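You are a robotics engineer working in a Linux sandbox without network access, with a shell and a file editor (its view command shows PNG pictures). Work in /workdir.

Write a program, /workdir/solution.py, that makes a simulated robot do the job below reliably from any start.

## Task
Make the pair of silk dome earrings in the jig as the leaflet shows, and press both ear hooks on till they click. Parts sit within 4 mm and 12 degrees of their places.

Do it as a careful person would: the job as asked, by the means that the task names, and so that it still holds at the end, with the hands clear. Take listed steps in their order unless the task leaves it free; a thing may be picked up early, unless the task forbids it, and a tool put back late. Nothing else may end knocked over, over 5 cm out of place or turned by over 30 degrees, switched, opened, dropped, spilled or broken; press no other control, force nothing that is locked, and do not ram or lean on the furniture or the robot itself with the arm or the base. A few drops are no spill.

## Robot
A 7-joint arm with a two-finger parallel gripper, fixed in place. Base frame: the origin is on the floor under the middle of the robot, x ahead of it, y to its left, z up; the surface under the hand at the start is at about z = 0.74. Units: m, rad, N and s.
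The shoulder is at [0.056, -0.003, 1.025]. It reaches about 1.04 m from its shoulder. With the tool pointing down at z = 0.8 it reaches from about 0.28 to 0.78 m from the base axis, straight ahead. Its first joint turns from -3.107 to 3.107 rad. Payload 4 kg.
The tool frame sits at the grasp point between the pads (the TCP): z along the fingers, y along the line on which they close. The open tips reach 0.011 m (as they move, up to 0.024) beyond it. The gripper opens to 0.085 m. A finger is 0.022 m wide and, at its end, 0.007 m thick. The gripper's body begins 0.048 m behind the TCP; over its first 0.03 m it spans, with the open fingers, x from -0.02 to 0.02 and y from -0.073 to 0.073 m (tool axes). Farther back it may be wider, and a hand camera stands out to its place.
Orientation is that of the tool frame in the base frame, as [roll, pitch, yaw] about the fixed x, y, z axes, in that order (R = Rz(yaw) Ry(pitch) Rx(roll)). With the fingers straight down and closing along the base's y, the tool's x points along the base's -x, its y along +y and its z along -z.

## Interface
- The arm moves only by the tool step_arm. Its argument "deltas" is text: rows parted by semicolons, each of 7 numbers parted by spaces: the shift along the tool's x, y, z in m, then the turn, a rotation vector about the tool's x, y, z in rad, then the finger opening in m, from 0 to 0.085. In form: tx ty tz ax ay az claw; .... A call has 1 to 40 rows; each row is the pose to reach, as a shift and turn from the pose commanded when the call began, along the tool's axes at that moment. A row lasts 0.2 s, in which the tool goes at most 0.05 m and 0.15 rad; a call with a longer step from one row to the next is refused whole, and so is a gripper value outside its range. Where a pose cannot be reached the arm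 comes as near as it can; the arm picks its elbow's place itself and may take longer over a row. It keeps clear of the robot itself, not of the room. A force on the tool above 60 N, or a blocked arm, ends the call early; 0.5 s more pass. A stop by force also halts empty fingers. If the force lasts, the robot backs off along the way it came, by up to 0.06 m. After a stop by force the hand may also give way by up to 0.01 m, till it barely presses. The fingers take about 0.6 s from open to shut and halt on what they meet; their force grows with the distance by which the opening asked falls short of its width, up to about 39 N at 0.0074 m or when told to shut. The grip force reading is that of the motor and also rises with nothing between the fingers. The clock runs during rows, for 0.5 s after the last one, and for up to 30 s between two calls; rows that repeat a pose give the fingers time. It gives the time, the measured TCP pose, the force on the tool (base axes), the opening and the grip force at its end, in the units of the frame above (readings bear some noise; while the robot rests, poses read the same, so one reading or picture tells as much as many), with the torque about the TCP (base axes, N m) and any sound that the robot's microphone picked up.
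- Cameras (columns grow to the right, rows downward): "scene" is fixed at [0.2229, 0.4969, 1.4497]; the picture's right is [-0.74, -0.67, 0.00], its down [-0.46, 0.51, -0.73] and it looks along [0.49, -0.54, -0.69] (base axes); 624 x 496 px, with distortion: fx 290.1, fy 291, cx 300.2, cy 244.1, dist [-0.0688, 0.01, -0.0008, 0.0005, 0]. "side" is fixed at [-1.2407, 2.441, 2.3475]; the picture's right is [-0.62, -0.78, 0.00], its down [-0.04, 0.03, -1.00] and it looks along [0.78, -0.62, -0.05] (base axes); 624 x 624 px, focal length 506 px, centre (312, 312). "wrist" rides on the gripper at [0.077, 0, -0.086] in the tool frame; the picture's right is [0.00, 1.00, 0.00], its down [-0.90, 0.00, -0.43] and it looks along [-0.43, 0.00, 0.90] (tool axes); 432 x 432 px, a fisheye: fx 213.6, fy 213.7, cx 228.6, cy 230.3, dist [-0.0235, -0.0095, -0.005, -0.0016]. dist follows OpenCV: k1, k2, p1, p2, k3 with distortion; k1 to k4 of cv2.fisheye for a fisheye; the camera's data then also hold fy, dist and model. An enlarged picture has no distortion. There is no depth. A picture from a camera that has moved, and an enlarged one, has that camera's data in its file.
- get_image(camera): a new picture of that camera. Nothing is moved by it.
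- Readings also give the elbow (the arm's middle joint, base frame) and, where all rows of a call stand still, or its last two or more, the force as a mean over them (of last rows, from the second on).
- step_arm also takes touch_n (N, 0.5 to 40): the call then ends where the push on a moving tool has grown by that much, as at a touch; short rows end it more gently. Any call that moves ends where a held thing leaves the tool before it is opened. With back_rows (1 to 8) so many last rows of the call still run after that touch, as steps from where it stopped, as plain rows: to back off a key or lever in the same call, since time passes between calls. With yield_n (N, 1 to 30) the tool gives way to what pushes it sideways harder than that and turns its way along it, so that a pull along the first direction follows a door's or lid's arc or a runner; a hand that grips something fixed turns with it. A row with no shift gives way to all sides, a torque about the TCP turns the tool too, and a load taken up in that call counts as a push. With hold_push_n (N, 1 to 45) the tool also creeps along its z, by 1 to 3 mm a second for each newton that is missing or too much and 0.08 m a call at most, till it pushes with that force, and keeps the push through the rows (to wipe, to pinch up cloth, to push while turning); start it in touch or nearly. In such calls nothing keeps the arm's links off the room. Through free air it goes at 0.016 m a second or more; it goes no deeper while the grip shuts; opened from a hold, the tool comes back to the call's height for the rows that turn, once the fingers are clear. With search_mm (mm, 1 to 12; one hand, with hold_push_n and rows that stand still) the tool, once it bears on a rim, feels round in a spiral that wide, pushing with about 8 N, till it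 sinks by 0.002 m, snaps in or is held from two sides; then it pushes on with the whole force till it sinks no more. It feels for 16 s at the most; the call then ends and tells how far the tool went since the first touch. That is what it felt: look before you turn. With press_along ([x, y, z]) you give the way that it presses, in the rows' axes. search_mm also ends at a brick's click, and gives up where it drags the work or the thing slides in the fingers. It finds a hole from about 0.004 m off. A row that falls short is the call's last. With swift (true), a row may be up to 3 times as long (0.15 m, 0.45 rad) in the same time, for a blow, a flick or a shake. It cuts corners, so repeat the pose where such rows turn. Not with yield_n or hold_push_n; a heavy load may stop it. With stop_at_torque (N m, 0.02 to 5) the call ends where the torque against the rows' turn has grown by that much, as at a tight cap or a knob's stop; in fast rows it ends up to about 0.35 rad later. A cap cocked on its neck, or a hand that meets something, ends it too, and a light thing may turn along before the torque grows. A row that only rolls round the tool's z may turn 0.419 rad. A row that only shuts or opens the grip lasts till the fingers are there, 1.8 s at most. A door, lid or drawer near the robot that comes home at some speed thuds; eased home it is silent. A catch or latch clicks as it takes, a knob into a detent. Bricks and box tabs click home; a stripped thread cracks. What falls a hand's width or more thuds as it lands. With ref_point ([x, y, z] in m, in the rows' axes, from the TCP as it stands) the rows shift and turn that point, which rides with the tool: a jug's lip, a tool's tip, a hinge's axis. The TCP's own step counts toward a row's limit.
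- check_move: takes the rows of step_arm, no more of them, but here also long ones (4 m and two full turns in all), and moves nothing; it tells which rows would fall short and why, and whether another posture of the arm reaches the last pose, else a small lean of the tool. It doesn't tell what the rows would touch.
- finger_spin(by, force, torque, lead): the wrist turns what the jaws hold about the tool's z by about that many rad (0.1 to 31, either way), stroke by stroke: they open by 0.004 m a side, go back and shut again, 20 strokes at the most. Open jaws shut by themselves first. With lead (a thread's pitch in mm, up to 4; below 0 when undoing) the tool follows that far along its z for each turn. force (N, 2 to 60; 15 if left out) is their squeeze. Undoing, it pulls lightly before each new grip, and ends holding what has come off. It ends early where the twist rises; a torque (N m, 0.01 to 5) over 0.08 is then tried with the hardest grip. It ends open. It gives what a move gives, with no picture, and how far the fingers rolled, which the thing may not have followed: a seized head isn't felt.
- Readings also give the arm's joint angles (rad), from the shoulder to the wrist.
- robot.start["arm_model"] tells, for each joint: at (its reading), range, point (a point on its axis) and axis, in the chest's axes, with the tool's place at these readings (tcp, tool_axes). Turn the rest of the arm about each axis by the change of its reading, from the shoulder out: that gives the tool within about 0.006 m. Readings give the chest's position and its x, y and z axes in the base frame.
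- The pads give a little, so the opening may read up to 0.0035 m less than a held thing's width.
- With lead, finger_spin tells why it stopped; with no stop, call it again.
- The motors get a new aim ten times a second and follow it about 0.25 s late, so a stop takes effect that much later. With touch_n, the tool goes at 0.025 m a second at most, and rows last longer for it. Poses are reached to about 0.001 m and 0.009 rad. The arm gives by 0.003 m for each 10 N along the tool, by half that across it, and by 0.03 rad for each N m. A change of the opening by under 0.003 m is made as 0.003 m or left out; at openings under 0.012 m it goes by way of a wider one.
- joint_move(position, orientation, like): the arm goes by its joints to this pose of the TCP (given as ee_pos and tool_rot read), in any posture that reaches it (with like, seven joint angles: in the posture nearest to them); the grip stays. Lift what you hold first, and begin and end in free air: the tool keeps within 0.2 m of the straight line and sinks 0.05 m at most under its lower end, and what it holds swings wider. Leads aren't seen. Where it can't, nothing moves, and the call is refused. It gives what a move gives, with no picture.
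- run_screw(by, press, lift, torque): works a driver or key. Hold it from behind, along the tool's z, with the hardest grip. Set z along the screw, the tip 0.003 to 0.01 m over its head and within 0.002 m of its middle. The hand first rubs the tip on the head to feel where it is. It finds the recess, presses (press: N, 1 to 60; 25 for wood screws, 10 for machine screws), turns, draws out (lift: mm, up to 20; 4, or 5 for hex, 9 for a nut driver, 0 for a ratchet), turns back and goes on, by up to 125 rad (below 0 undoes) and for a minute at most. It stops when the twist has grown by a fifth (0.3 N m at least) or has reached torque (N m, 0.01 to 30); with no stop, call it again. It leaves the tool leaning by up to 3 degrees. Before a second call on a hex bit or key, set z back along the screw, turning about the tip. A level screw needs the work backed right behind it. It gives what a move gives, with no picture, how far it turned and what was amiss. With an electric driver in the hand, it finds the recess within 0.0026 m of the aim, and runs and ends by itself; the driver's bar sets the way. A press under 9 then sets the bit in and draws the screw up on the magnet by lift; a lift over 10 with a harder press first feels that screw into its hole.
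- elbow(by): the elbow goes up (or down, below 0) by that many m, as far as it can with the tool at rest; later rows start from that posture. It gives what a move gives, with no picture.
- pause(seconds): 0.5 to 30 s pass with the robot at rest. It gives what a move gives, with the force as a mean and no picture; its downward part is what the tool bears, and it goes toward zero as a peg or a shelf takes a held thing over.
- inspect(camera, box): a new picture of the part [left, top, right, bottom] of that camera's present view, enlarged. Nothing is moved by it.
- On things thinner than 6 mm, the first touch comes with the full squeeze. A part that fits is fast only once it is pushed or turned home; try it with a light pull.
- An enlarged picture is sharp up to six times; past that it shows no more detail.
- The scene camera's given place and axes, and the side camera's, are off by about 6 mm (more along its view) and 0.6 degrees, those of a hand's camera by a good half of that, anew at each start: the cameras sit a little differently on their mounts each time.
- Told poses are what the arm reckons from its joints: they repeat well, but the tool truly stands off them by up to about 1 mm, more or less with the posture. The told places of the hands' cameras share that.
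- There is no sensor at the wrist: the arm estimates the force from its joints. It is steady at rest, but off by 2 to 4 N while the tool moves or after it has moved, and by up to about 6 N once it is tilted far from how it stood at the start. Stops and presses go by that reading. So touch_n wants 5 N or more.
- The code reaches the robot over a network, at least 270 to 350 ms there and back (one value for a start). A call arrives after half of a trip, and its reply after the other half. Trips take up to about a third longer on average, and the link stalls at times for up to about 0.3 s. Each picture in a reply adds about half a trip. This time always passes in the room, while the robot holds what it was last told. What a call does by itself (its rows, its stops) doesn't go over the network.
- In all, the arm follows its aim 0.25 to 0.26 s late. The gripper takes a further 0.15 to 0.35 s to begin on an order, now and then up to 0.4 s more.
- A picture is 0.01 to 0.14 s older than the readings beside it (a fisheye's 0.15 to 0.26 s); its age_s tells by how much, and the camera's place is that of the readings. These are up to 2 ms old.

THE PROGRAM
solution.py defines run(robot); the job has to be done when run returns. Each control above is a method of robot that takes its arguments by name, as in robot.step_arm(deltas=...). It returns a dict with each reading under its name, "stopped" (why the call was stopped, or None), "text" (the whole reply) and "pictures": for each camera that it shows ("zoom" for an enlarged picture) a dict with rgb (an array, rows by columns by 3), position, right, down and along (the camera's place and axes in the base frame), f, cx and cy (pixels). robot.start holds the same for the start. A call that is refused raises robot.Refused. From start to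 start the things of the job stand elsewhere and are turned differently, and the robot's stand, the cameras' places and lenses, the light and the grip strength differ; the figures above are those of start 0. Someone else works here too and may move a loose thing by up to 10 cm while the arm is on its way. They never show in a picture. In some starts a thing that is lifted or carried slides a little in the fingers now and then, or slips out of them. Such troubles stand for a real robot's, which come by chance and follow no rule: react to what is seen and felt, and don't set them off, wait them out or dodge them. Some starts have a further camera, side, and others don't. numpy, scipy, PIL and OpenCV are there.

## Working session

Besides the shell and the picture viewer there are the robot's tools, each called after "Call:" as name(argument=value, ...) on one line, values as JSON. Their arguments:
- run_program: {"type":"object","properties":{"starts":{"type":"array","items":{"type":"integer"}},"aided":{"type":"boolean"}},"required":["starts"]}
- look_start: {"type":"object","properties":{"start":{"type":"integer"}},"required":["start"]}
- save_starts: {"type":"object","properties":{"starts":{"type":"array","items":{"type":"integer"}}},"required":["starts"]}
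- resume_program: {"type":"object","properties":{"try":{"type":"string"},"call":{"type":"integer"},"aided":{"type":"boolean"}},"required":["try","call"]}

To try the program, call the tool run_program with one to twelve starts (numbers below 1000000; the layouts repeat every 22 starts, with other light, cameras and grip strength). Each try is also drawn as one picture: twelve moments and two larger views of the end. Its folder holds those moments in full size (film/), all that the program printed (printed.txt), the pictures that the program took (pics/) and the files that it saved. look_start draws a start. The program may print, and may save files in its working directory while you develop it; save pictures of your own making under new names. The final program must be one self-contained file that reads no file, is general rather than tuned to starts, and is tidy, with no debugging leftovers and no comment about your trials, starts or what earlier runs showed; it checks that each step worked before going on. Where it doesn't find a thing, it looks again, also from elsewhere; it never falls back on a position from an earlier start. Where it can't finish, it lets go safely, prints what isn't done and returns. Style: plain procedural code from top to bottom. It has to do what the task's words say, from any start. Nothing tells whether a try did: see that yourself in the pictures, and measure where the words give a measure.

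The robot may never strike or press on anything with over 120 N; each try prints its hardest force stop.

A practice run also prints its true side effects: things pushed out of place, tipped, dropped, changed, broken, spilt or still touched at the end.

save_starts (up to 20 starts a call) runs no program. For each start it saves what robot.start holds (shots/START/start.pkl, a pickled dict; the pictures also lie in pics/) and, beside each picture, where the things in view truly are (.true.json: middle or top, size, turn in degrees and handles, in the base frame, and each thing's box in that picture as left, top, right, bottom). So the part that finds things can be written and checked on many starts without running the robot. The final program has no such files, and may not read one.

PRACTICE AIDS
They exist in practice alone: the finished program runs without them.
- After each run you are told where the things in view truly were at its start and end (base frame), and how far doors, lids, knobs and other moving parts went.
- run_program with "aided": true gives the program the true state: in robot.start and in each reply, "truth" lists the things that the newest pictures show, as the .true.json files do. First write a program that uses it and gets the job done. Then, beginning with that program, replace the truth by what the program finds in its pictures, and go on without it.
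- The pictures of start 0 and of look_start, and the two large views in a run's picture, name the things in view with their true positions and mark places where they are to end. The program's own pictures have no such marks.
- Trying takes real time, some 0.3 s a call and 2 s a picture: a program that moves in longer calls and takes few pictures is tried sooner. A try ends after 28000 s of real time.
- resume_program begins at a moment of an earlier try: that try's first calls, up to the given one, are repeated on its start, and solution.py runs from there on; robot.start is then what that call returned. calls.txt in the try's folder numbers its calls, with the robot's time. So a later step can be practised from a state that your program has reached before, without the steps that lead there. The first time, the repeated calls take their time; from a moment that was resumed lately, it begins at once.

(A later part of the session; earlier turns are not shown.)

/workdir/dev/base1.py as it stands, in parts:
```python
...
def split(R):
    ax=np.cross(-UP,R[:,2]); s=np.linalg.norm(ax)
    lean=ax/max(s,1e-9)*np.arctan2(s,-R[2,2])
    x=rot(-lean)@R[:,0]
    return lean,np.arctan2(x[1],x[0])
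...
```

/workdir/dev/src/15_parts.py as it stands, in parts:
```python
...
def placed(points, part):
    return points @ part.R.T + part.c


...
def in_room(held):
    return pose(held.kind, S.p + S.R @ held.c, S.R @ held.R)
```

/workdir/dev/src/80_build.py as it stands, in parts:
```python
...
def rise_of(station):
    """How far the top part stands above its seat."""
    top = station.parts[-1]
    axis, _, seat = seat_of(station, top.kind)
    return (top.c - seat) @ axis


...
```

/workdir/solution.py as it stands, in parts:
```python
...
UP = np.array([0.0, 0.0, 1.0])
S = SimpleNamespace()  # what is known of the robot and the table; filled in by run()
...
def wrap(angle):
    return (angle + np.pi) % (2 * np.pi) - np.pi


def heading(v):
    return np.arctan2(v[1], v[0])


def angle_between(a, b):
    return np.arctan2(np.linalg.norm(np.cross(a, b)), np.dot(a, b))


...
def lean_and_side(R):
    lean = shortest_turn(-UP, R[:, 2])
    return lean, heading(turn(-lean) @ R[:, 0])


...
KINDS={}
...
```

```bash
cd /workdir && cat > dev/wrap.py <<'E'


# ======== development wrapper (never part of the final file) ========
import pickle as _pk, traceback as _tb, time as _time, functools as _ft
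_D = SimpleNamespace(depth=0, n=0, t=0.0, truth={}, replies=[], log=None, setbacks=[])
def _log(*a):
    if _D.log: print(f"[{_D.n:4d} {_D.t:6.1f}] " + "  " * _D.depth + " ".join(str(x) for x in a), file=_D.log, flush=True)
def _mm(v): return "(" + ",".join(f"{1000*x:.1f}" for x in v) + ")"
_NAMES = dict(jig="jig", pin="pin", dome="dome", spacer="spacer", bead="bead", hook="hook")
def _vs_truth(part):
    ts = [t for t in _D.truth.values() if part.kind in t["name"]]
    if not ts: return ""
    c = placed(KINDS[part.kind].height / 2 * UP + (np.array([0.0015, 0, 0]) if part.kind == "hook" else 0), part)
    t = min(ts, key=lambda t: np.linalg.norm(c - t["centre"]))
    return f" err{_mm(c - t['centre'])} Ttilt{t['tilt']} Tyaw{t['yaw']}"
def _fmt(x):
    if isinstance(x, SimpleNamespace):
        d = vars(x)
        if "hole" in d: return f"st{x.hole}[{len(x.parts)}]"
        if "back" in d:
            return (f"grasp p{_mm(x.p)} lean{np.degrees(angle_between(x.R[:,2],-UP)):.0f} side{np.degrees(lean_and_side(x.R)[1]):.0f} "
                    f"held{_mm(x.held.c)} slant{np.degrees(np.arctan2(x.held.R[0,2],-x.held.R[2,2])):.0f} cost{x.cost:.2f}")
        if "short" in d: return f"plan side{np.degrees(lean_and_side(x.R)[1]):.0f} lean{np.degrees(angle_between(x.R[:,2],-UP)):.0f} short{1000*x.short:.0f}"
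        if d.get("kind"):
            return (f"{x.kind}{_mm(x.c)} tilt{np.degrees(angle_between(x.R[:,2],UP)):.1f} ax{np.degrees(heading(x.R[:,2])):.0f} x{np.degrees(heading(x.R[:,0])):.0f}"
                    + (f" m{x.match:.2f}" if "match" in d else "") + _vs_truth(x))
        if "colour" in d: return f"{x.colour}{_mm(x.c)}"
        if "rgb" in d: return "view"
        return "ns"
    if isinstance(x, np.ndarray): return _mm(x) if x.shape == (3,) else "M"
    if isinstance(x, (list, tuple)): return f"[{len(x)}]"
    if isinstance(x, float): return f"{x:.4f}"
    if callable(x): return "fn"
    return str(x)
def _heldtxt():
    h = S.held
    if h is None: return "none"
    return f"{_mm(h.c)} slant{np.degrees(np.arctan2(h.R[0,2],-h.R[2,2])):.1f} m{getattr(h,'match',0):.2f} w{1000*S.width:.1f} room {_fmt(in_room(h))}"
_EXTRA = dict(look_in_hand=lambda a: _heldtxt(), take_hold=lambda a: _heldtxt(),
              locate_jig=lambda a: _fmt(S.jig), survey=lambda a: " ".join(_fmt(t) if not t.kind else t.kind + _mm(t.c) for t in S.loose),
              calibrate=lambda a: f"{np.round(1000*S.mount_error,1)} table {S.table_z:.4f}",
              get_bearings=lambda a: f"board {_mm(S.board.c)} leaflet {_mm(S.leaflet.c) if S.leaflet else None}",
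              measure_pin=lambda a: _fmt(a[0].parts[0]), look_at=lambda a: f"table {S.table_z:.4f} clutter {len(S.clutter)}",
              review=lambda a: _fmt(a[0].parts[-1]) + f" rise {1000*rise_of(a[0]):.1f}" if a[0].parts else "empty")
def _traced(name, quiet=False):
    f = globals().get(name)
    if f is None: return
    @_ft.wraps(f)
    def g(*a, **k):
        head = name + "(" + ", ".join(_fmt(x) for x in a) + ")"
        if not quiet: _log(head)
        _D.depth += 1; t0 = _time.process_time()
        try:
            r = f(*a, **k)
        except Exception as e:
            _D.depth -= 1
            if not getattr(e, "logged", 0):
                e.logged = 1; _log(f"!! {name}: {type(e).__name__} {e}"); _D.setbacks.append(f"{_D.n}:{e}")
            raise
        _D.depth -= 1
        cpu = _time.process_time() - t0
        try: more = _EXTRA[name](a) if name in _EXTRA else ""
        except Exception as e: more = f"<{e}>"
        if quiet or r is not None or more:
            _log(("" if quiet else "=> ") + (head if quiet else name), "->", _fmt(r), more, f"cpu{cpu:.1f}" if cpu > 1 else "")
        return r
    globals()[name] = g
for _n in _LOUD if "_LOUD" in globals() else ("get_bearings survey find calibrate locate_jig ready_jig take_hold let_go set_down lay_out fetch sight_seat put_on review press_home back_off "
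           "nudge regrip turn_over free_part").split(): _traced(_n)
for _n in "look_at plan_grasp look_in_hand measure_pin seen_on_pin solve_mount find_hole".split(): _traced(_n, True)
class _Tap:
    def __init__(self, robot): self.robot = robot; self.start = robot.start; self.Refused = robot.Refused; self.see(robot.start)
    def see(self, r):
        _D.t = r.get("time", _D.t)
        if r.get("truth"): _D.truth = {i: t for i, t in enumerate(r["truth"])}
        _D.replies.append({k: ({c: {a: b for a, b in p.items() if a != "rgb"} for c, p in v.items()} if k == "pictures" else v) for k, v in r.items()})
    def __getattr__(self, n):
        f = getattr(self.robot, n)
        def g(**k):
            try: r = f(**k)
            except self.Refused as e:
                _D.replies.append({"refused": str(e)}); _log("REFUSED", n, e); raise
            _D.n += 1; self.see(r)
            odd = [l for l in r["text"].splitlines() if l.split(":")[0] not in ("time", "ee_pos", "tool_rot", "force", "moment", "grip_width", "grip_force", "joint angles", "elbow", "chest position", "chest axes")]
            if n not in ("inspect", "get_image") and (r["stopped"] or len(k) > 1 and n == "step_arm" or any("sound" in l or "hear" in l for l in odd)):
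                _log("*", n, {a: b for a, b in k.items() if a != "deltas"}, _mm(r["ee_pos"]), "F", r["force"], f"w{1000*r['grip_width']:.1f}", "|".join(odd)[:300])
            return r
        return g
_run = run
def run(robot):
    _D.log = _D.log or open("log.txt", "w")
    try:
        _run(_Tap(robot))
    except Exception:
        print(_tb.format_exc()[-900:]); _log(_tb.format_exc())
    finally:
        if not hasattr(robot, "replay"): _pk.dump(_D.replies, open("replies.pkl", "wb"))
        print(f"t={_D.t:.0f} calls={_D.n} cpu={_time.process_time():.0f}", [len(s.parts) for s in S.stations], "; ".join(_D.setbacks)[:600])
E
cat > dev/build.sh <<'E'
#!/bin/bash
cd /workdir
if [ "$1" = final ]; then cat dev/src/*.py > solution.py; else cat dev/src/*.py dev/wrap.py $1 > solution.py; fi
python dev/lint.py solution.py
E
cat > dev/lint.py <<'E'
import ast,sys,builtins,symtable
src=open(sys.argv[1]).read(); tree=ast.parse(src)
top=symtable.symtable(src,'s','exec')
defined={s.get_name() for s in top.get_symbols() if s.is_assigned() or s.is_imported() or s.is_namespace()}|set(dir(builtins))
used=set()
def walk(t):
    for s in t.get_symbols():
        if s.is_referenced() and (s.is_global() or t is top):
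            used.add(s.get_name())
            if s.get_name() not in defined and not s.get_name().startswith('_'): print('undefined',s.get_name(),'in',t.get_name())
        if t is not top and s.is_local() and s.is_assigned() and not s.is_referenced() and not s.get_name().startswith('_') and not any(c.lookup(s.get_name()).is_free() for c in t.get_children() if s.get_name() in c.get_identifiers()) and t.get_type()=='function':
            if not any(s.get_name() in g.get_identifiers() for c in t.get_children() for g in c.get_children()): print('unused local',s.get_name(),t.get_name())
    for c in t.get_children(): walk(c)
walk(top)
print('unused globals:',[n for n in defined-set(dir(builtins))-used if not n.startswith('_') and n!='run'])
names=[n.name for n in tree.body if isinstance(n,ast.FunctionDef)]
print('dups',{n for n in names if names.count(n)>1}-{'run'}, 'lines',src.count('\n'))
E
chmod +x dev/build.sh; dev/build.sh
```

```text
unused local angles rings
unused local side0 line
unused local cost handy_orientations
unused local headings wire_guesses
unused local middle recognise
unused local shape solve_mount
unused local points grey_patches
unused local labels grey_patches
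unused local R find_board
unused local level fit_jig
unused local spheres plan_grasp
unused local solids plan_grasp
unused local own plan_grasp
unused globals: []
dups set() lines 1662
```

```bash
cd /workdir && sed -i '/if t is not top and s.is_local/,+1d' dev/lint.py && dev/build.sh
```

```text
unused globals: []
dups set() lines 1662
```

Call:
run_program(starts=[1,2,4], aided=true)

```text
start 1: the program ran to its end; ended at 2529 s after 1476 calls; force stops 0; side effects: none; picture: runs/012_start1/film.png
truly, at the start (base frame, m): earring jig middle [0.523, -0.005, 0.762], turned -179.0 degrees; pearl drop pin middle [0.55, 0.16, 0.783], turned -90.0 degrees; silk dome middle [0.725, -0.076, 0.761], turned 9.0 degrees; stone spacer middle [0.625, -0.042, 0.755], turned -169.0 degrees; silk bead middle [0.615, 0.186, 0.758], turned 8.0 degrees; pearl drop pin middle [0.55, -0.11, 0.783], turned -90.0 degrees; silk dome middle [0.644, 0.104, 0.761], turned -129.0 degrees; stone spacer middle [0.621, -0.155, 0.755], turned -7.0 degrees; silk bead middle [0.709, -0.134, 0.758], turned -42.0 degrees; ear hook middle [0.676, 0.01, 0.757], turned 163.0 degrees; ear hook middle [0.755, 0.019, 0.75], turned -90.0 degrees; earring board middle [0.635, 0.025, 0.749], turned -90.0 degrees
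truly, at the end (base frame, m): earring jig middle [0.414, -0.012, 0.751], turned -90.0 degrees; silk dome middle [0.414, 0.029, 0.775], turned 27.0 degrees; stone spacer middle [0.414, 0.028, 0.789], turned -171.0 degrees; silk bead middle [0.413, -0.052, 0.8], turned -36.0 degrees; silk dome middle [0.414, -0.052, 0.775], turned -153.0 degrees; silk bead middle [0.414, 0.028, 0.8], turned -46.0 degrees; ear hook middle [0.488, -0.015, 0.748], turned -148.0 degrees; ear hook middle [0.414, 0.027, 0.822], turned -100.0 degrees; earring board middle [0.635, 0.025, 0.749], turned -90.0 degrees
Not done: earring 1 has 4 of its 5 parts (there is no way to put the hook on).
Not done: earring 2 has 5 of its 5 parts (there is no way to put the hook on).
t=2528 calls=1476 cpu=94 [4, 5] 183:the dome slipped out; 466:there is no way to put the hook on; 500:there is no way to put the hook on; 535:there is no way to put the hook on; 569:there is no way to put the hook on; 603:there is no way to put the hook on; 637:there is no way to put the hook on; 671:there is no way to put the hook on; 705:there is no way to put the hook on; 739:there is no way to put the hook on; 773:there is no way to put the hook on; 807:there is no way to put the hook on; 841:there is no way to put the hook on; 875:there is no way to put the hook on; 909:there is no way to put the hook on; 943:there is n

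start 2: the program ran to its end; ended at 2740 s after 1752 calls; force stops 0; side effects: none; picture: runs/012_start2/film.png
truly, at the start (base frame, m): earring jig middle [0.515, 0.113, 0.762], turned 145.0 degrees; pearl drop pin middle [0.55, 0.21, 0.783], turned -90.0 degrees; silk dome middle [0.671, 0.258, 0.761], turned -96.0 degrees; stone spacer middle [0.723, -0.048, 0.755], turned 155.0 degrees; silk bead middle [0.748, 0.159, 0.758], turned 95.0 degrees; pearl drop pin middle [0.55, -0.06, 0.783], turned -90.0 degrees; silk dome middle [0.671, 0.036, 0.761], turned 32.0 degrees; stone spacer middle [0.733, 0.067, 0.755], turned -44.0 degrees; silk bead middle [0.608, -0.002, 0.758], turned -134.0 degrees; ear hook middle [0.697, 0.213, 0.757], turned 60.0 degrees; ear hook middle [0.754, -0.131, 0.757], turned 115.0 degrees; earring board middle [0.635, 0.075, 0.749], turned -90.0 degrees
truly, at the end (base frame, m): earring jig middle [0.442, 0.097, 0.751], turned 90.0 degrees; silk dome middle [0.443, 0.057, 0.775], turned -94.0 degrees; silk bead middle [0.443, 0.137, 0.8], turned 77.0 degrees; silk dome middle [0.442, 0.137, 0.775], turned 25.0 degrees; silk bead middle [0.443, 0.057, 0.8], turned -133.0 degrees; ear hook middle [0.716, -0.226, 0.746], turned -67.0 degrees; ear hook middle [0.599, -0.108, 0.759], turned -88.0 degrees; earring board middle [0.635, 0.076, 0.749], turned -90.0 degrees
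Not done: earring 1 has 4 of its 5 parts (the hook cannot be gripped).
Not done: earring 2 has 4 of its 5 parts (the hook cannot be gripped).
t=2739 calls=1752 cpu=163 [4, 4] 161:the pin slipped out; 432:there is no way to put the hook on; 466:there is no way to put the hook on; 507:there is no free way; 559:there is no way to put the hook on; 560:there is no free way; 561:there is no free way; 562:there is no free way; 584:the hook slipped out; 602:the hook cannot be gripped; 620:the hook cannot be gripped; 638:the hook cannot be gripped; 656:the hook cannot be gripped; 674:the hook cannot be gripped; 692:the hook cannot be gripped; 710:the hook cannot be gripped; 728:the hook cannot be gripped; 746:the hook cannot be gripped; 764:the hook cannot be gripped; 782:t

start 4: the program ran to its end; ended at 4104 s after 2564 calls; force stops 1, the hardest at 62 N; side effects: none; picture: runs/012_start4/film.png
truly, at the start (base frame, m): earring jig middle [0.49, 0.043, 0.762], turned -121.0 degrees; pearl drop pin middle [0.5, 0.21, 0.783], turned -90.0 degrees; silk dome middle [0.664, 0.147, 0.761], turned -26.0 degrees; silk bead middle [0.66, -0.047, 0.758], turned 103.0 degrees; pearl drop pin middle [0.5, -0.06, 0.783], turned -90.0 degrees; silk dome middle [0.687, -0.126, 0.761], turned -43.0 degrees; silk bead middle [0.614, -0.125, 0.758], turned 114.0 degrees; ear hook middle [0.564, -0.067, 0.757], turned -140.0 degrees; earring board middle [0.585, 0.075, 0.749], turned -90.0 degrees; earring leaflet middle [0.87, 0.039, 0.873], turned -91.0 degrees
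truly, at the end (base frame, m): earring jig middle [0.291, 0.068, 0.751], turned -90.0 degrees; silk dome middle [0.167, 0.064, 0.061], turned -104.0 degrees; silk bead middle [0.533, -0.063, 0.747], turned 91.0 degrees; silk dome middle [0.291, 0.109, 0.775], turned 41.0 degrees; silk bead middle [0.571, 0.041, 0.747], turned -70.0 degrees; ear hook middle [0.577, 0.055, 0.751], turned 115.0 degrees; ear hook middle [0.578, 0.066, 0.748], turned -50.0 degrees; earring board middle [0.453, 0.1, 0.763], turned -113.0 degrees; earring leaflet middle [0.87, 0.039, 0.873], turned -91.0 degrees
Not done: earring 1 has 3 of its 5 parts (the jig is not to be seen).
Not done: earring 2 has 3 of its 5 parts (the bead cannot be gripped).
t=4103 calls=2564 cpu=319 [3, 3] 327:there is no way to put the bead on; 329:the arm did not arrive; 331:the arm did not arrive; 333:the arm did not arrive; 362:the jig is not to be seen; 406:the jig is not to be seen; 446:the jig is not to be seen; 486:the jig is not to be seen; 526:the jig is not to be seen; 566:the jig is not to be seen; 606:the jig is not to be seen; 646:the jig is not to be seen; 686:the jig is not to be seen; 726:the jig is not to be seen; 766:the jig is not to be seen; 806:the jig is not to be seen; 846:the jig is not to be seen; 886:the jig is not to be seen; 926:the jig is not to be seen; 966:the jig
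```

```bash
cd /workdir; head -c 14000 runs/012_start1/log.txt
```

```text
[   0    0.0] get_bearings()
[   3    9.0]   survey()
[  15   27.2]   => survey -> None gold(764.5,21.0,759.0) blue(712.0,-133.5,759.0) gold(679.0,1.5,759.0) blue(619.0,186.0,759.0) teal(728.5,-73.5,759.0) teal(646.0,103.5,759.0) gold(553.0,-121.5,759.0) gold(626.5,-42.0,759.0) gold(551.5,172.5,759.0) gold(625.0,-153.0,759.0) 
[  15   27.2] => get_bearings -> None board (637.0,24.3,740.0) leaflet (815.8,30.8,740.0) cpu1.3
[  15   27.2] calibrate()
[  15   27.2]   find(pin)
[  19   33.5]     look_at(gold(551.5,172.5,759.0)) -> pin(553.8,159.8,751.7) tilt0.2 ax40 x63 m0.89 err(3.9,-0.1,0.7) Ttilt0 Tyaw-90.0 table 0.7400 clutter 3 
[  19   33.5]   => find -> pin(553.8,159.8,751.7) tilt0.2 ax40 x63 m0.89 err(3.9,-0.1,0.7) Ttilt0 Tyaw-90.0  
[  39   73.1]   solve_mount([5], [5]) -> 0.0004  
[  39   73.1] => calibrate -> None [ 1.2  3.8  2.5  1.3 -7.8  3.6] table 0.7400 cpu4.9
[  39   73.1] ready_jig()
[  39   73.1]   locate_jig()
[  43   80.3]     find_hole([2], (486.0,-4.0,768.0)) -> (482.4,-5.6,773.5)  
[  43   80.3]     find_hole([2], (566.0,-4.0,768.0)) -> (562.1,-4.9,773.5)  
[  43   80.3]   => locate_jig -> None jig(522.3,-5.2,750.0) tilt0.1 ax161 x1 m0.52 err(-0.7,-0.2,-0.5) Ttilt0 Tyaw-179.0 
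[  43   80.3]   plan_grasp(jig(522.3,-5.2,750.0) tilt0.1 ax161 x1 m0.52 err(-0.7,-0.2,-0.5) Ttilt0 Tyaw-179.0, [5], fn) -> grasp p(522.3,-5.2,769.6) lean0 side1 held(-0.0,0.0,19.6) slant0 cost0.22  
[  43   80.3]   take_hold(grasp p(522.3,-5.2,769.6) lean0 side1 held(-0.0,0.0,19.6) slant0 cost0.22)
[  48   92.1]     * step_arm {'touch_n': 6} (522.9,-4.1,769.7) F [0.6, 0.2, 0.4] w81.9 mean force: [0.49, 0.11, 0.44]|joints allow a turn about the tool's z of: [4.014, -4.014]
[  49   94.4]   => take_hold -> None (-0.8,-0.0,20.4) slant-0.2 m0.00 w64.0 room jig(522.6,-4.7,750.0) tilt0.1 ax-137 x1 err(-0.5,-0.7,-0.5) Ttilt0 Tyaw-179.0 
[  50   96.0]   set_down((412.8,-12.5,740.0), M)
[  52  102.2]     * step_arm {'touch_n': 14} (412.7,-11.5,762.5) F [-0.2, -1.2, -8.5] w64.0 joints allow a turn about the tool's z of: [5.934, -2.618]|stopped in row 10: the force on the tool changed by as much as was asked; the commanded pose now lies on the row's line, as far along as the tool got
[  52  102.2]     let_go(0.0400)
[  54  105.7]   => set_down -> jig(412.6,-12.3,742.1) tilt0.2 ax-26 x90 err(-1.3,-0.4,2.6) Ttilt0 Tyaw-90.0  
[  54  105.7]   locate_jig()
[  58  110.6]     find_hole([2], (412.6,-52.4,765.0)) -> (412.2,-51.8,761.8)  
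[  58  110.6]     find_hole([2], (412.8,27.6,765.2)) -> (413.1,28.4,762.4)  
[  58  110.6]   => locate_jig -> None jig(412.3,-11.6,738.7) tilt1.2 ax18 x89 m0.54 err(-1.5,0.5,-0.8) Ttilt0 Tyaw-90.0 
[  58  110.6] fetch(pin, st0[0])
[  58  110.6]   find(pin)
[  62  116.7]     look_at(pin(553.8,159.8,751.7) tilt0.2 ax40 x63 m0.89 err(3.9,-0.1,0.7) Ttilt0 Tyaw-90.0) -> pin(549.3,160.2,751.1) tilt0.1 ax132 x-7 m0.89 err(-0.7,0.2,0.1) Ttilt0 Tyaw-90.0 table 0.7401 clutter 7 
[  62  116.7]   => find -> pin(549.3,160.2,751.1) tilt0.1 ax132 x-7 m0.89 err(-0.7,0.2,0.1) Ttilt0 Tyaw-90.0  
[  62  116.7]   plan_grasp(pin(549.3,160.2,751.1) tilt0.1 ax132 x-7 m0.89 err(-0.7,0.2,0.1) Ttilt0 Tyaw-90.0, [9], fn) -> grasp p(549.3,160.3,794.2) lean0 side87 held(0.0,-0.0,43.1) slant-0 cost-0.30  
[  62  116.7]   take_hold(grasp p(549.3,160.3,794.2) lean0 side87 held(0.0,-0.0,43.1) slant-0 cost-0.30)
[  70  133.8]     * step_arm {'touch_n': 6} (550.3,160.1,794.9) F [0.8, -0.2, -0.2] w16.8 mean force: [0.59, -0.23, -0.31]|joints allow a turn about the tool's z of: [5.061, -2.618]
[  71  135.7]   => take_hold -> None (-0.2,-0.0,44.1) slant-0.4 m0.00 w8.2 room pin(550.3,159.7,751.1) tilt0.1 ax129 x-7 err(-0.7,-0.3,0.1) Ttilt1 Tyaw-90.0 
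[  72  135.7]   look_in_hand() -> 0.0007 (-0.4,0.7,44.1) slant0.9 m0.59 w8.2 room pin(550.6,159.7,750.5) tilt1.4 ax89 x-7 err(-0.4,0.5,-0.5) Ttilt1 Tyaw-90.0 
[  73  137.8] put_on(st0[0])
[  73  137.8]   sight_seat(st0[0], M)
[  78  146.1]     find_hole([2], (412.4,-51.5,762.0)) -> (413.1,-51.2,762.4)  
[  78  146.1]   => sight_seat -> True  
[  79  146.1]   look_in_hand() -> 0.0005 (0.1,0.5,43.9) slant-0.3 m0.68 w8.2 room pin(389.5,-120.2,763.3) tilt0.6 ax100 x-102 err(-0.6,0.1,0.3) Ttilt1 Tyaw176.0 
[  83  151.4]   look_in_hand() -> 0.0001 (0.1,0.5,44.0) slant-0.2 m0.71 w8.2 room pin(413.2,-49.6,769.4) tilt1.2 ax9 x-102 err(-0.2,0.5,0.4) Ttilt1 Tyaw176.0 
[  85  153.4]   look_in_hand() -> 0.0001 (0.1,0.4,44.0) slant-0.4 m0.74 w8.2 room pin(412.5,-51.6,770.5) tilt1.0 ax11 x-102 err(-0.9,0.6,0.5) Ttilt1 Tyaw176.0 
[  87  155.5]   look_in_hand() -> 0.0001 (0.1,0.4,44.0) slant-0.2 m0.76 w8.2 room pin(413.5,-51.0,770.4) tilt1.5 ax28 x-102 err(-0.7,0.4,0.4) Ttilt1 Tyaw176.0 
[  88  159.4]   * step_arm {'touch_n': 6} (414.1,-51.7,796.3) F [-1.4, 0.2, 1.6] w8.2 joints allow a turn about the tool's z of: [4.189, -4.189]|stopped in row 12: the force on the tool changed by as much as was asked; the commanded pose now lies on the row's line, as far along as the tool got
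[  88  159.4]   let_go(0.0857)
[  90  163.8] review(st0[0])
[  94  168.7]   seen_on_pin([2], st0[0], pin) -> pin(412.9,-51.0,752.2) tilt0.1 ax-14 x18 m0.94 err(-1.0,1.0,0.2) Ttilt0 Tyaw176.0  
[  94  168.7] => review -> None pin(412.9,-51.0,752.2) tilt0.1 ax-14 x18 m0.94 err(-1.0,1.0,0.2) Ttilt0 Tyaw176.0 rise 1.2 
[  94  168.7] fetch(pin, st1[0])
[  94  168.7]   find(pin)
[ 100  177.3]     look_at(gold(553.0,-121.5,759.0)) -> pin(549.2,-109.4,750.8) tilt0.2 ax14 x-29 m0.92 err(-0.7,0.6,-0.2) Ttilt0 Tyaw-90.0 table 0.7398 clutter 3 
[ 100  177.3]   => find -> pin(549.2,-109.4,750.8) tilt0.2 ax14 x-29 m0.92 err(-0.7,0.6,-0.2) Ttilt0 Tyaw-90.0  
[ 100  177.3]   plan_grasp(pin(549.2,-109.4,750.8) tilt0.2 ax14 x-29 m0.92 err(-0.7,0.6,-0.2) Ttilt0 Tyaw-90.0, [9], fn) -> grasp p(549.3,-109.4,793.9) lean0 side-1 held(-0.0,-0.0,43.1) slant0 cost-0.44  
[ 100  177.3]   take_hold(grasp p(549.3,-109.4,793.9) lean0 side-1 held(-0.0,-0.0,43.1) slant0 cost-0.44)
[ 108  192.5]     * step_arm {'touch_n': 6} (548.9,-110.4,794.4) F [0.7, -1.4, -0.9] w17.5 mean force: [0.63, -1.1, -0.76]|joints allow a turn about the tool's z of: [4.189, -3.665]
[ 109  194.4]   => take_hold -> None (0.2,-0.0,43.7) slant0.1 m0.00 w8.2 room pin(549.1,-110.6,750.8) tilt0.3 ax41 x-29 err(-0.8,-0.4,-0.2) Ttilt1 Tyaw-90.0 
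[ 110  194.4]   look_in_hand() -> 0.0007 (0.4,0.7,43.7) slant-0.1 m0.59 w8.2 room pin(549.2,-110.4,750.5) tilt0.1 ax113 x-29 err(-0.8,-0.4,-0.5) Ttilt1 Tyaw-90.0 
[ 111  196.8] put_on(st1[0])
[ 111  196.8]   sight_seat(st1[0], M)
[ 117  205.1]     find_hole([2], (413.5,28.9,761.4)) -> (413.5,28.7,762.4)  
[ 117  205.1]   => sight_seat -> True  
[ 118  205.1]   look_in_hand() -> 0.0003 (0.3,0.5,43.6) slant0.1 m0.77 w8.2 room pin(398.9,100.9,761.6) tilt1.4 ax12 x-27 err(-0.3,0.1,-0.4) Ttilt1 Tyaw-88.0 
[ 122  210.3]   look_in_hand() -> 0.0002 (0.5,0.4,43.7) slant-0.3 m0.75 w8.2 room pin(413.8,30.1,770.0) tilt1.0 ax15 x-27 err(-0.7,0.3,0.0) Ttilt1 Tyaw-88.0 
[ 124  212.4]   look_in_hand() -> 0.0001 (0.5,0.4,43.6) slant-0.4 m0.74 w8.2 room pin(413.2,29.0,770.1) tilt1.2 ax39 x-27 err(-1.3,0.4,0.1) Ttilt1 Tyaw-88.0 
[ 125  215.4]   * step_arm {'touch_n': 6} (414.0,28.4,804.6) F [-0.2, -0.8, 0.2] w8.2 joints allow a turn about the tool's z of: [4.189, -4.363]|stopped in row 8: the force on the tool changed by as much as was asked; the commanded pose now lies on the row's line, as far along as the tool got
[ 126  217.2]   sight_seat(st1[0], M)
[ 133  225.8]     find_hole([2], (413.4,28.8,762.1)) -> (413.4,28.5,762.7)  
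[ 133  225.8]   => sight_seat -> True  
[ 134  225.8]   look_in_hand() -> 0.0002 (0.4,0.3,43.6) slant-0.2 m0.83 w8.2 room pin(433.8,-72.4,821.4) tilt1.2 ax14 x-27 err(-0.6,0.7,-0.6) Ttilt1 Tyaw-87.0 
[ 136  229.2]   look_in_hand() -> 0.0001 (0.5,0.3,43.7) slant-0.3 m0.83 w8.2 room pin(414.1,28.6,770.7) tilt1.0 ax15 x-27 err(-1.4,-0.3,-0.3) Ttilt1 Tyaw-88.0 
[ 137  232.1]   * step_arm {'touch_n': 6} (414.4,28.6,805.2) F [-0.4, 0.0, 1.4] w8.2 joints allow a turn about the tool's z of: [4.189, -4.363]|stopped in row 7: the force on the tool changed by as much as was asked; the commanded pose now lies on the row's line, as far along as the tool got
[ 138  233.8]   sight_seat(st1[0], M)
[ 145  242.5]     find_hole([2], (413.3,28.6,762.3)) -> (413.3,28.5,762.5)  
[ 145  242.5]   => sight_seat -> True  
[ 146  242.5]   look_in_hand() -> 0.0001 (0.4,0.2,43.6) slant-0.1 m0.83 w8.2 room pin(434.2,-73.5,821.4) tilt1.2 ax25 x-27 err(-1.1,0.8,-0.6) Ttilt1 Tyaw-88.0 
[ 148  245.7]   look_in_hand() -> 0.0001 (0.5,0.2,43.6) slant-0.3 m0.84 w8.2 room pin(414.5,29.2,769.9) tilt1.1 ax17 x-27 err(-0.9,0.4,-0.1) Ttilt1 Tyaw-88.0 
[ 150  247.7]   look_in_hand() -> 0.0000 (0.5,0.2,43.6) slant-0.3 m0.83 w8.2 room pin(415.6,29.0,769.7) tilt1.1 ax17 x-27 err(-0.8,0.2,-0.3) Ttilt1 Tyaw-87.0 
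[ 151  250.6]   * step_arm {'touch_n': 6} (416.2,28.9,806.4) F [-0.1, -1.0, 0.3] w8.2 joints allow a turn about the tool's z of: [4.189, -4.363]|stopped in row 7: the force on the tool changed by as much as was asked; the commanded pose now lies on the row's line, as far along as the tool got
[ 152  252.2]   sight_seat(st1[0], M)
[ 159  260.9]     find_hole([2], (413.1,28.7,762.1)) -> (413.4,28.6,762.6)  
[ 159  260.9]   => sight_seat -> True  
[ 160  260.9]   look_in_hand() -> 0.0001 (0.4,0.2,43.6) slant-0.1 m0.84 w8.2 room pin(433.8,-72.3,822.2) tilt1.2 ax14 x-27 err(-0.6,-0.2,0.2) Ttilt1 Tyaw-88.0 
[ 162  264.2]   look_in_hand() -> 0.0001 (0.4,0.2,43.6) slant-0.2 m0.84 w8.2 room pin(410.2,28.7,769.9) tilt1.4 ax26 x-27 err(-1.1,0.0,-0.1) Ttilt1 Tyaw-87.0 
[ 164  266.2]   look_in_hand() -> 0.0000 (0.5,0.2,43.6) slant-0.3 m0.84 w8.2 room pin(411.9,28.9,769.9) tilt1.1 ax6 x-27 err(-1.5,1.0,-0.1) Ttilt1 Tyaw-88.0 
[ 165  269.9]   * step_arm {'touch_n': 6} (413.3,28.4,795.6) F [1.8, -0.5, 1.1] w8.2 joints allow a turn about the tool's z of: [4.189, -4.363]|stopped in row 11: the force on the tool changed by as much as was asked; the commanded pose now lies on the row's line, as far along as the tool got
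[ 165  269.9]   let_go(0.0864)
[ 167  274.2] review(st1[0])
[ 171  279.2]   seen_on_pin([2], st1[0], pin) -> pin(413.2,29.1,752.4) tilt0.1 ax12 x18 m0.94 err(-0.7,1.1,0.4) Ttilt0 Tyaw-88.0  
[ 171  279.2] => review -> None pin(413.2,29.1,752.4) tilt0.1 ax12 x18 m0.94 err(-0.7,1.1,0.4) Ttilt0 Tyaw-88.0 rise 1.0 
[ 171  279.2] fetch(dome, st0[1])
[ 171  279.2]   find(dome)
[ 175  285.1]     look_at(teal(646.0,103.5,759.0)) -> dome(643.2,104.4,751.7) tilt0.6 ax-26 x-8 m0.92 err(-0.7,0.3,0.9) Ttilt0 Tyaw-129.0 table 0.7406 clutter 0 
[ 175  285.1]   => find -> dome(643.2,104.4,751.7) tilt0.6 ax-26 x-8 m0.92 err(-0.7,0.3,0.9) Ttilt0 Tyaw-129.0  
[ 175  285.1]   plan_grasp(dome(643.2,104.4,751.7) tilt0.6 ax-26 x-8 m0.92 err(-0.7,0.3,0.9) Ttilt0 Tyaw-129.0, [9], fn) -> grasp p(643.5,104.3,775.7) lean1 side4 held(-0.0,0.0,24.0) slant-0 cost-0.45  
[ 175  285.1]   take_hold(grasp p(643.5,104.3,775.7) lean1 side4 held(-0.0,0.0,24.0) slant-0 cost-0.45)
[ 180  294.9]     * step_arm {'touch_n': 6} (643.3,103.7,775.3) F [0.3, -1.0, 1.2] w45.6 mean force: [0.32, -0.96, 1.21]|joints allow a turn about the tool's z of: [3.491, -3.665]
[ 181  297.3]     * step_arm {} (643.3,103.7,775.4) F [0.4, -1.0, 1.2] w38.2 mean force: [0.29, -1.14, 1.23]|joints allow a turn about the tool's z of: [3.491, -3.665]|stopped in row 3: the held thing left the tool; the commanded pose is now the measured one
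[ 181  297.3]   => take_hold -> None (0.4,0.0,23.7) slant-0.0 m0.00 w38.2 room dome(643.4,103.8,751.7) tilt0.6 ax-25 x-8 err(-0.5,-1.2,0.9) Ttilt0 Tyaw-131.0 
[ 182  297.3]   look_in_hand() -> 0.0002 (0.2,-0.1,23.7) slant-1.1 m0.42 w38.2 room dome(643.2,105.1,751.1) tilt0.6 ax-140 x-8 err(-0.8,1.0,-0.7) Ttilt1 Tyaw-131.0 
[ 183  299.6] !! fetch: Setback the dome slipped out
[ 183  299.6] back_off()
[ 185  303.3]   * step_arm {} (643.6,103.8,855.3) F [-0.2, -0.4, -0.9] w85.0 mean force: [-0.3, -0.44, -0.87]|joints allow a turn about the tool's z of: [3.491, -3.665]|heard: thud
[ 185  303.3] survey()
[ 197  319.8] => survey -> None gold(760.0,21.0,759.6) blue(709.0,-133.5,759.6) gold(676.0,3.0,759.6) blue(614.5,186.0,759.6) teal(724.0,-78.0,759.6) teal(649.0,103.5,759.6) gold(623.5,-42.0,759.6) gold(619.0,-151.5,759.6) teal(724.0,-61.5,759.6) 
[ 197  319.8] fetch(dome, st0[1])
[ 197  319.8]   find(dome)
[ 201  325.2]     look_at(teal(649.0,103.5,759.6)) -> dome(643.0,104.5,751.7) tilt0.5 ax-33 x175 m0.93 err(-0.9,0.4,0.8) Ttilt0 Tyaw-132.0 table 0.7406 clutter 0 
[ 201  325.2]   => find -> dome(643.0,104.5,751.7) tilt0.5 ax-33 x175 m0.93 err(-0.9,0.4,0.8) Ttilt0 Tyaw-132.0  
[ 201  325.2]   plan_grasp(dome(643.0,104.5,751.7) tilt0.5 ax-33 x175 m0.93 err(-0.9,0.4,0.8) Ttilt0 Tyaw-132.0, [9], fn) -> grasp p(643.2,104.4,775.6) lean0 side-3 held(0.0,-0.0,24.0) slant-0 cost-0.44  
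[ 201  325.2]   take_hold(grasp p(643.2,104.4,775.6) lean0 side-3 held(0.0,-0.0,24.0) slant-0 cost-0.44)
[ 206  335.4]     * step_arm {'touch_n': 6} (643.4,104.0,775.0) F [0.4, -1.3, 0.3] w45.2 mean force: [0.42, -1.41, 0.42]|joints allow a turn about the tool's z of: [3.491, -3.84]
[ 207  337.4]   => take_hold -> None (-0.1,-0.0,23.5) slant-0.4 m0.00 w30.4 room dome(643.1,104.1,751.7) tilt0.6 ax-47 x175 err(-0.8,-1.0,-0.2) Ttilt1 Tyaw-132.0 
[ 208  337.4]   look_in_hand() -> 0.0003 (0.2,-0.1,23.5) slant0.7 m0.71 w30.4 room dome(643.0,105.1,751.5) tilt1.6 ax-20 x175 err(-0.7,-0.0,-0.4) Ttilt1 Tyaw-132.0 
[ 209  339.8] put_on(st0[1])
[ 209  339.8]   sight_seat(st0[1], M)
[ 214  347.3]     measure_pin(st0[1], [2]) -> True pin(412.7,-51.0,752.3) tilt0.2 ax39 x18 m0.94 err(-1.2,1.1,0.3) Ttilt0 Tyaw176.0 
[ 214  347.3]   => sight_seat -> True  
[ 215  347.3]   look_in_hand() -> 0.0001 (0.2,-0.0,23.4) slant0.5 m0.68 w30.4 room dome(381.5,-110.9,815.9) tilt0.1 ax-18 x166 err(-0.5,1.1,0.0) Ttilt2 Tyaw-141.0 
[ 219  352.4]   look_in_hand() -> 0.0001 (0.2,0.0,23.4) slant0.6 m0.67 w30.4 room dome(413.0,-49.8,824.6) tilt0.5 ax23 x166 err(-0.9,0.3,0.7) Ttilt2 Tyaw-142.0 
[ 221  354.4]   look_in_h
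```

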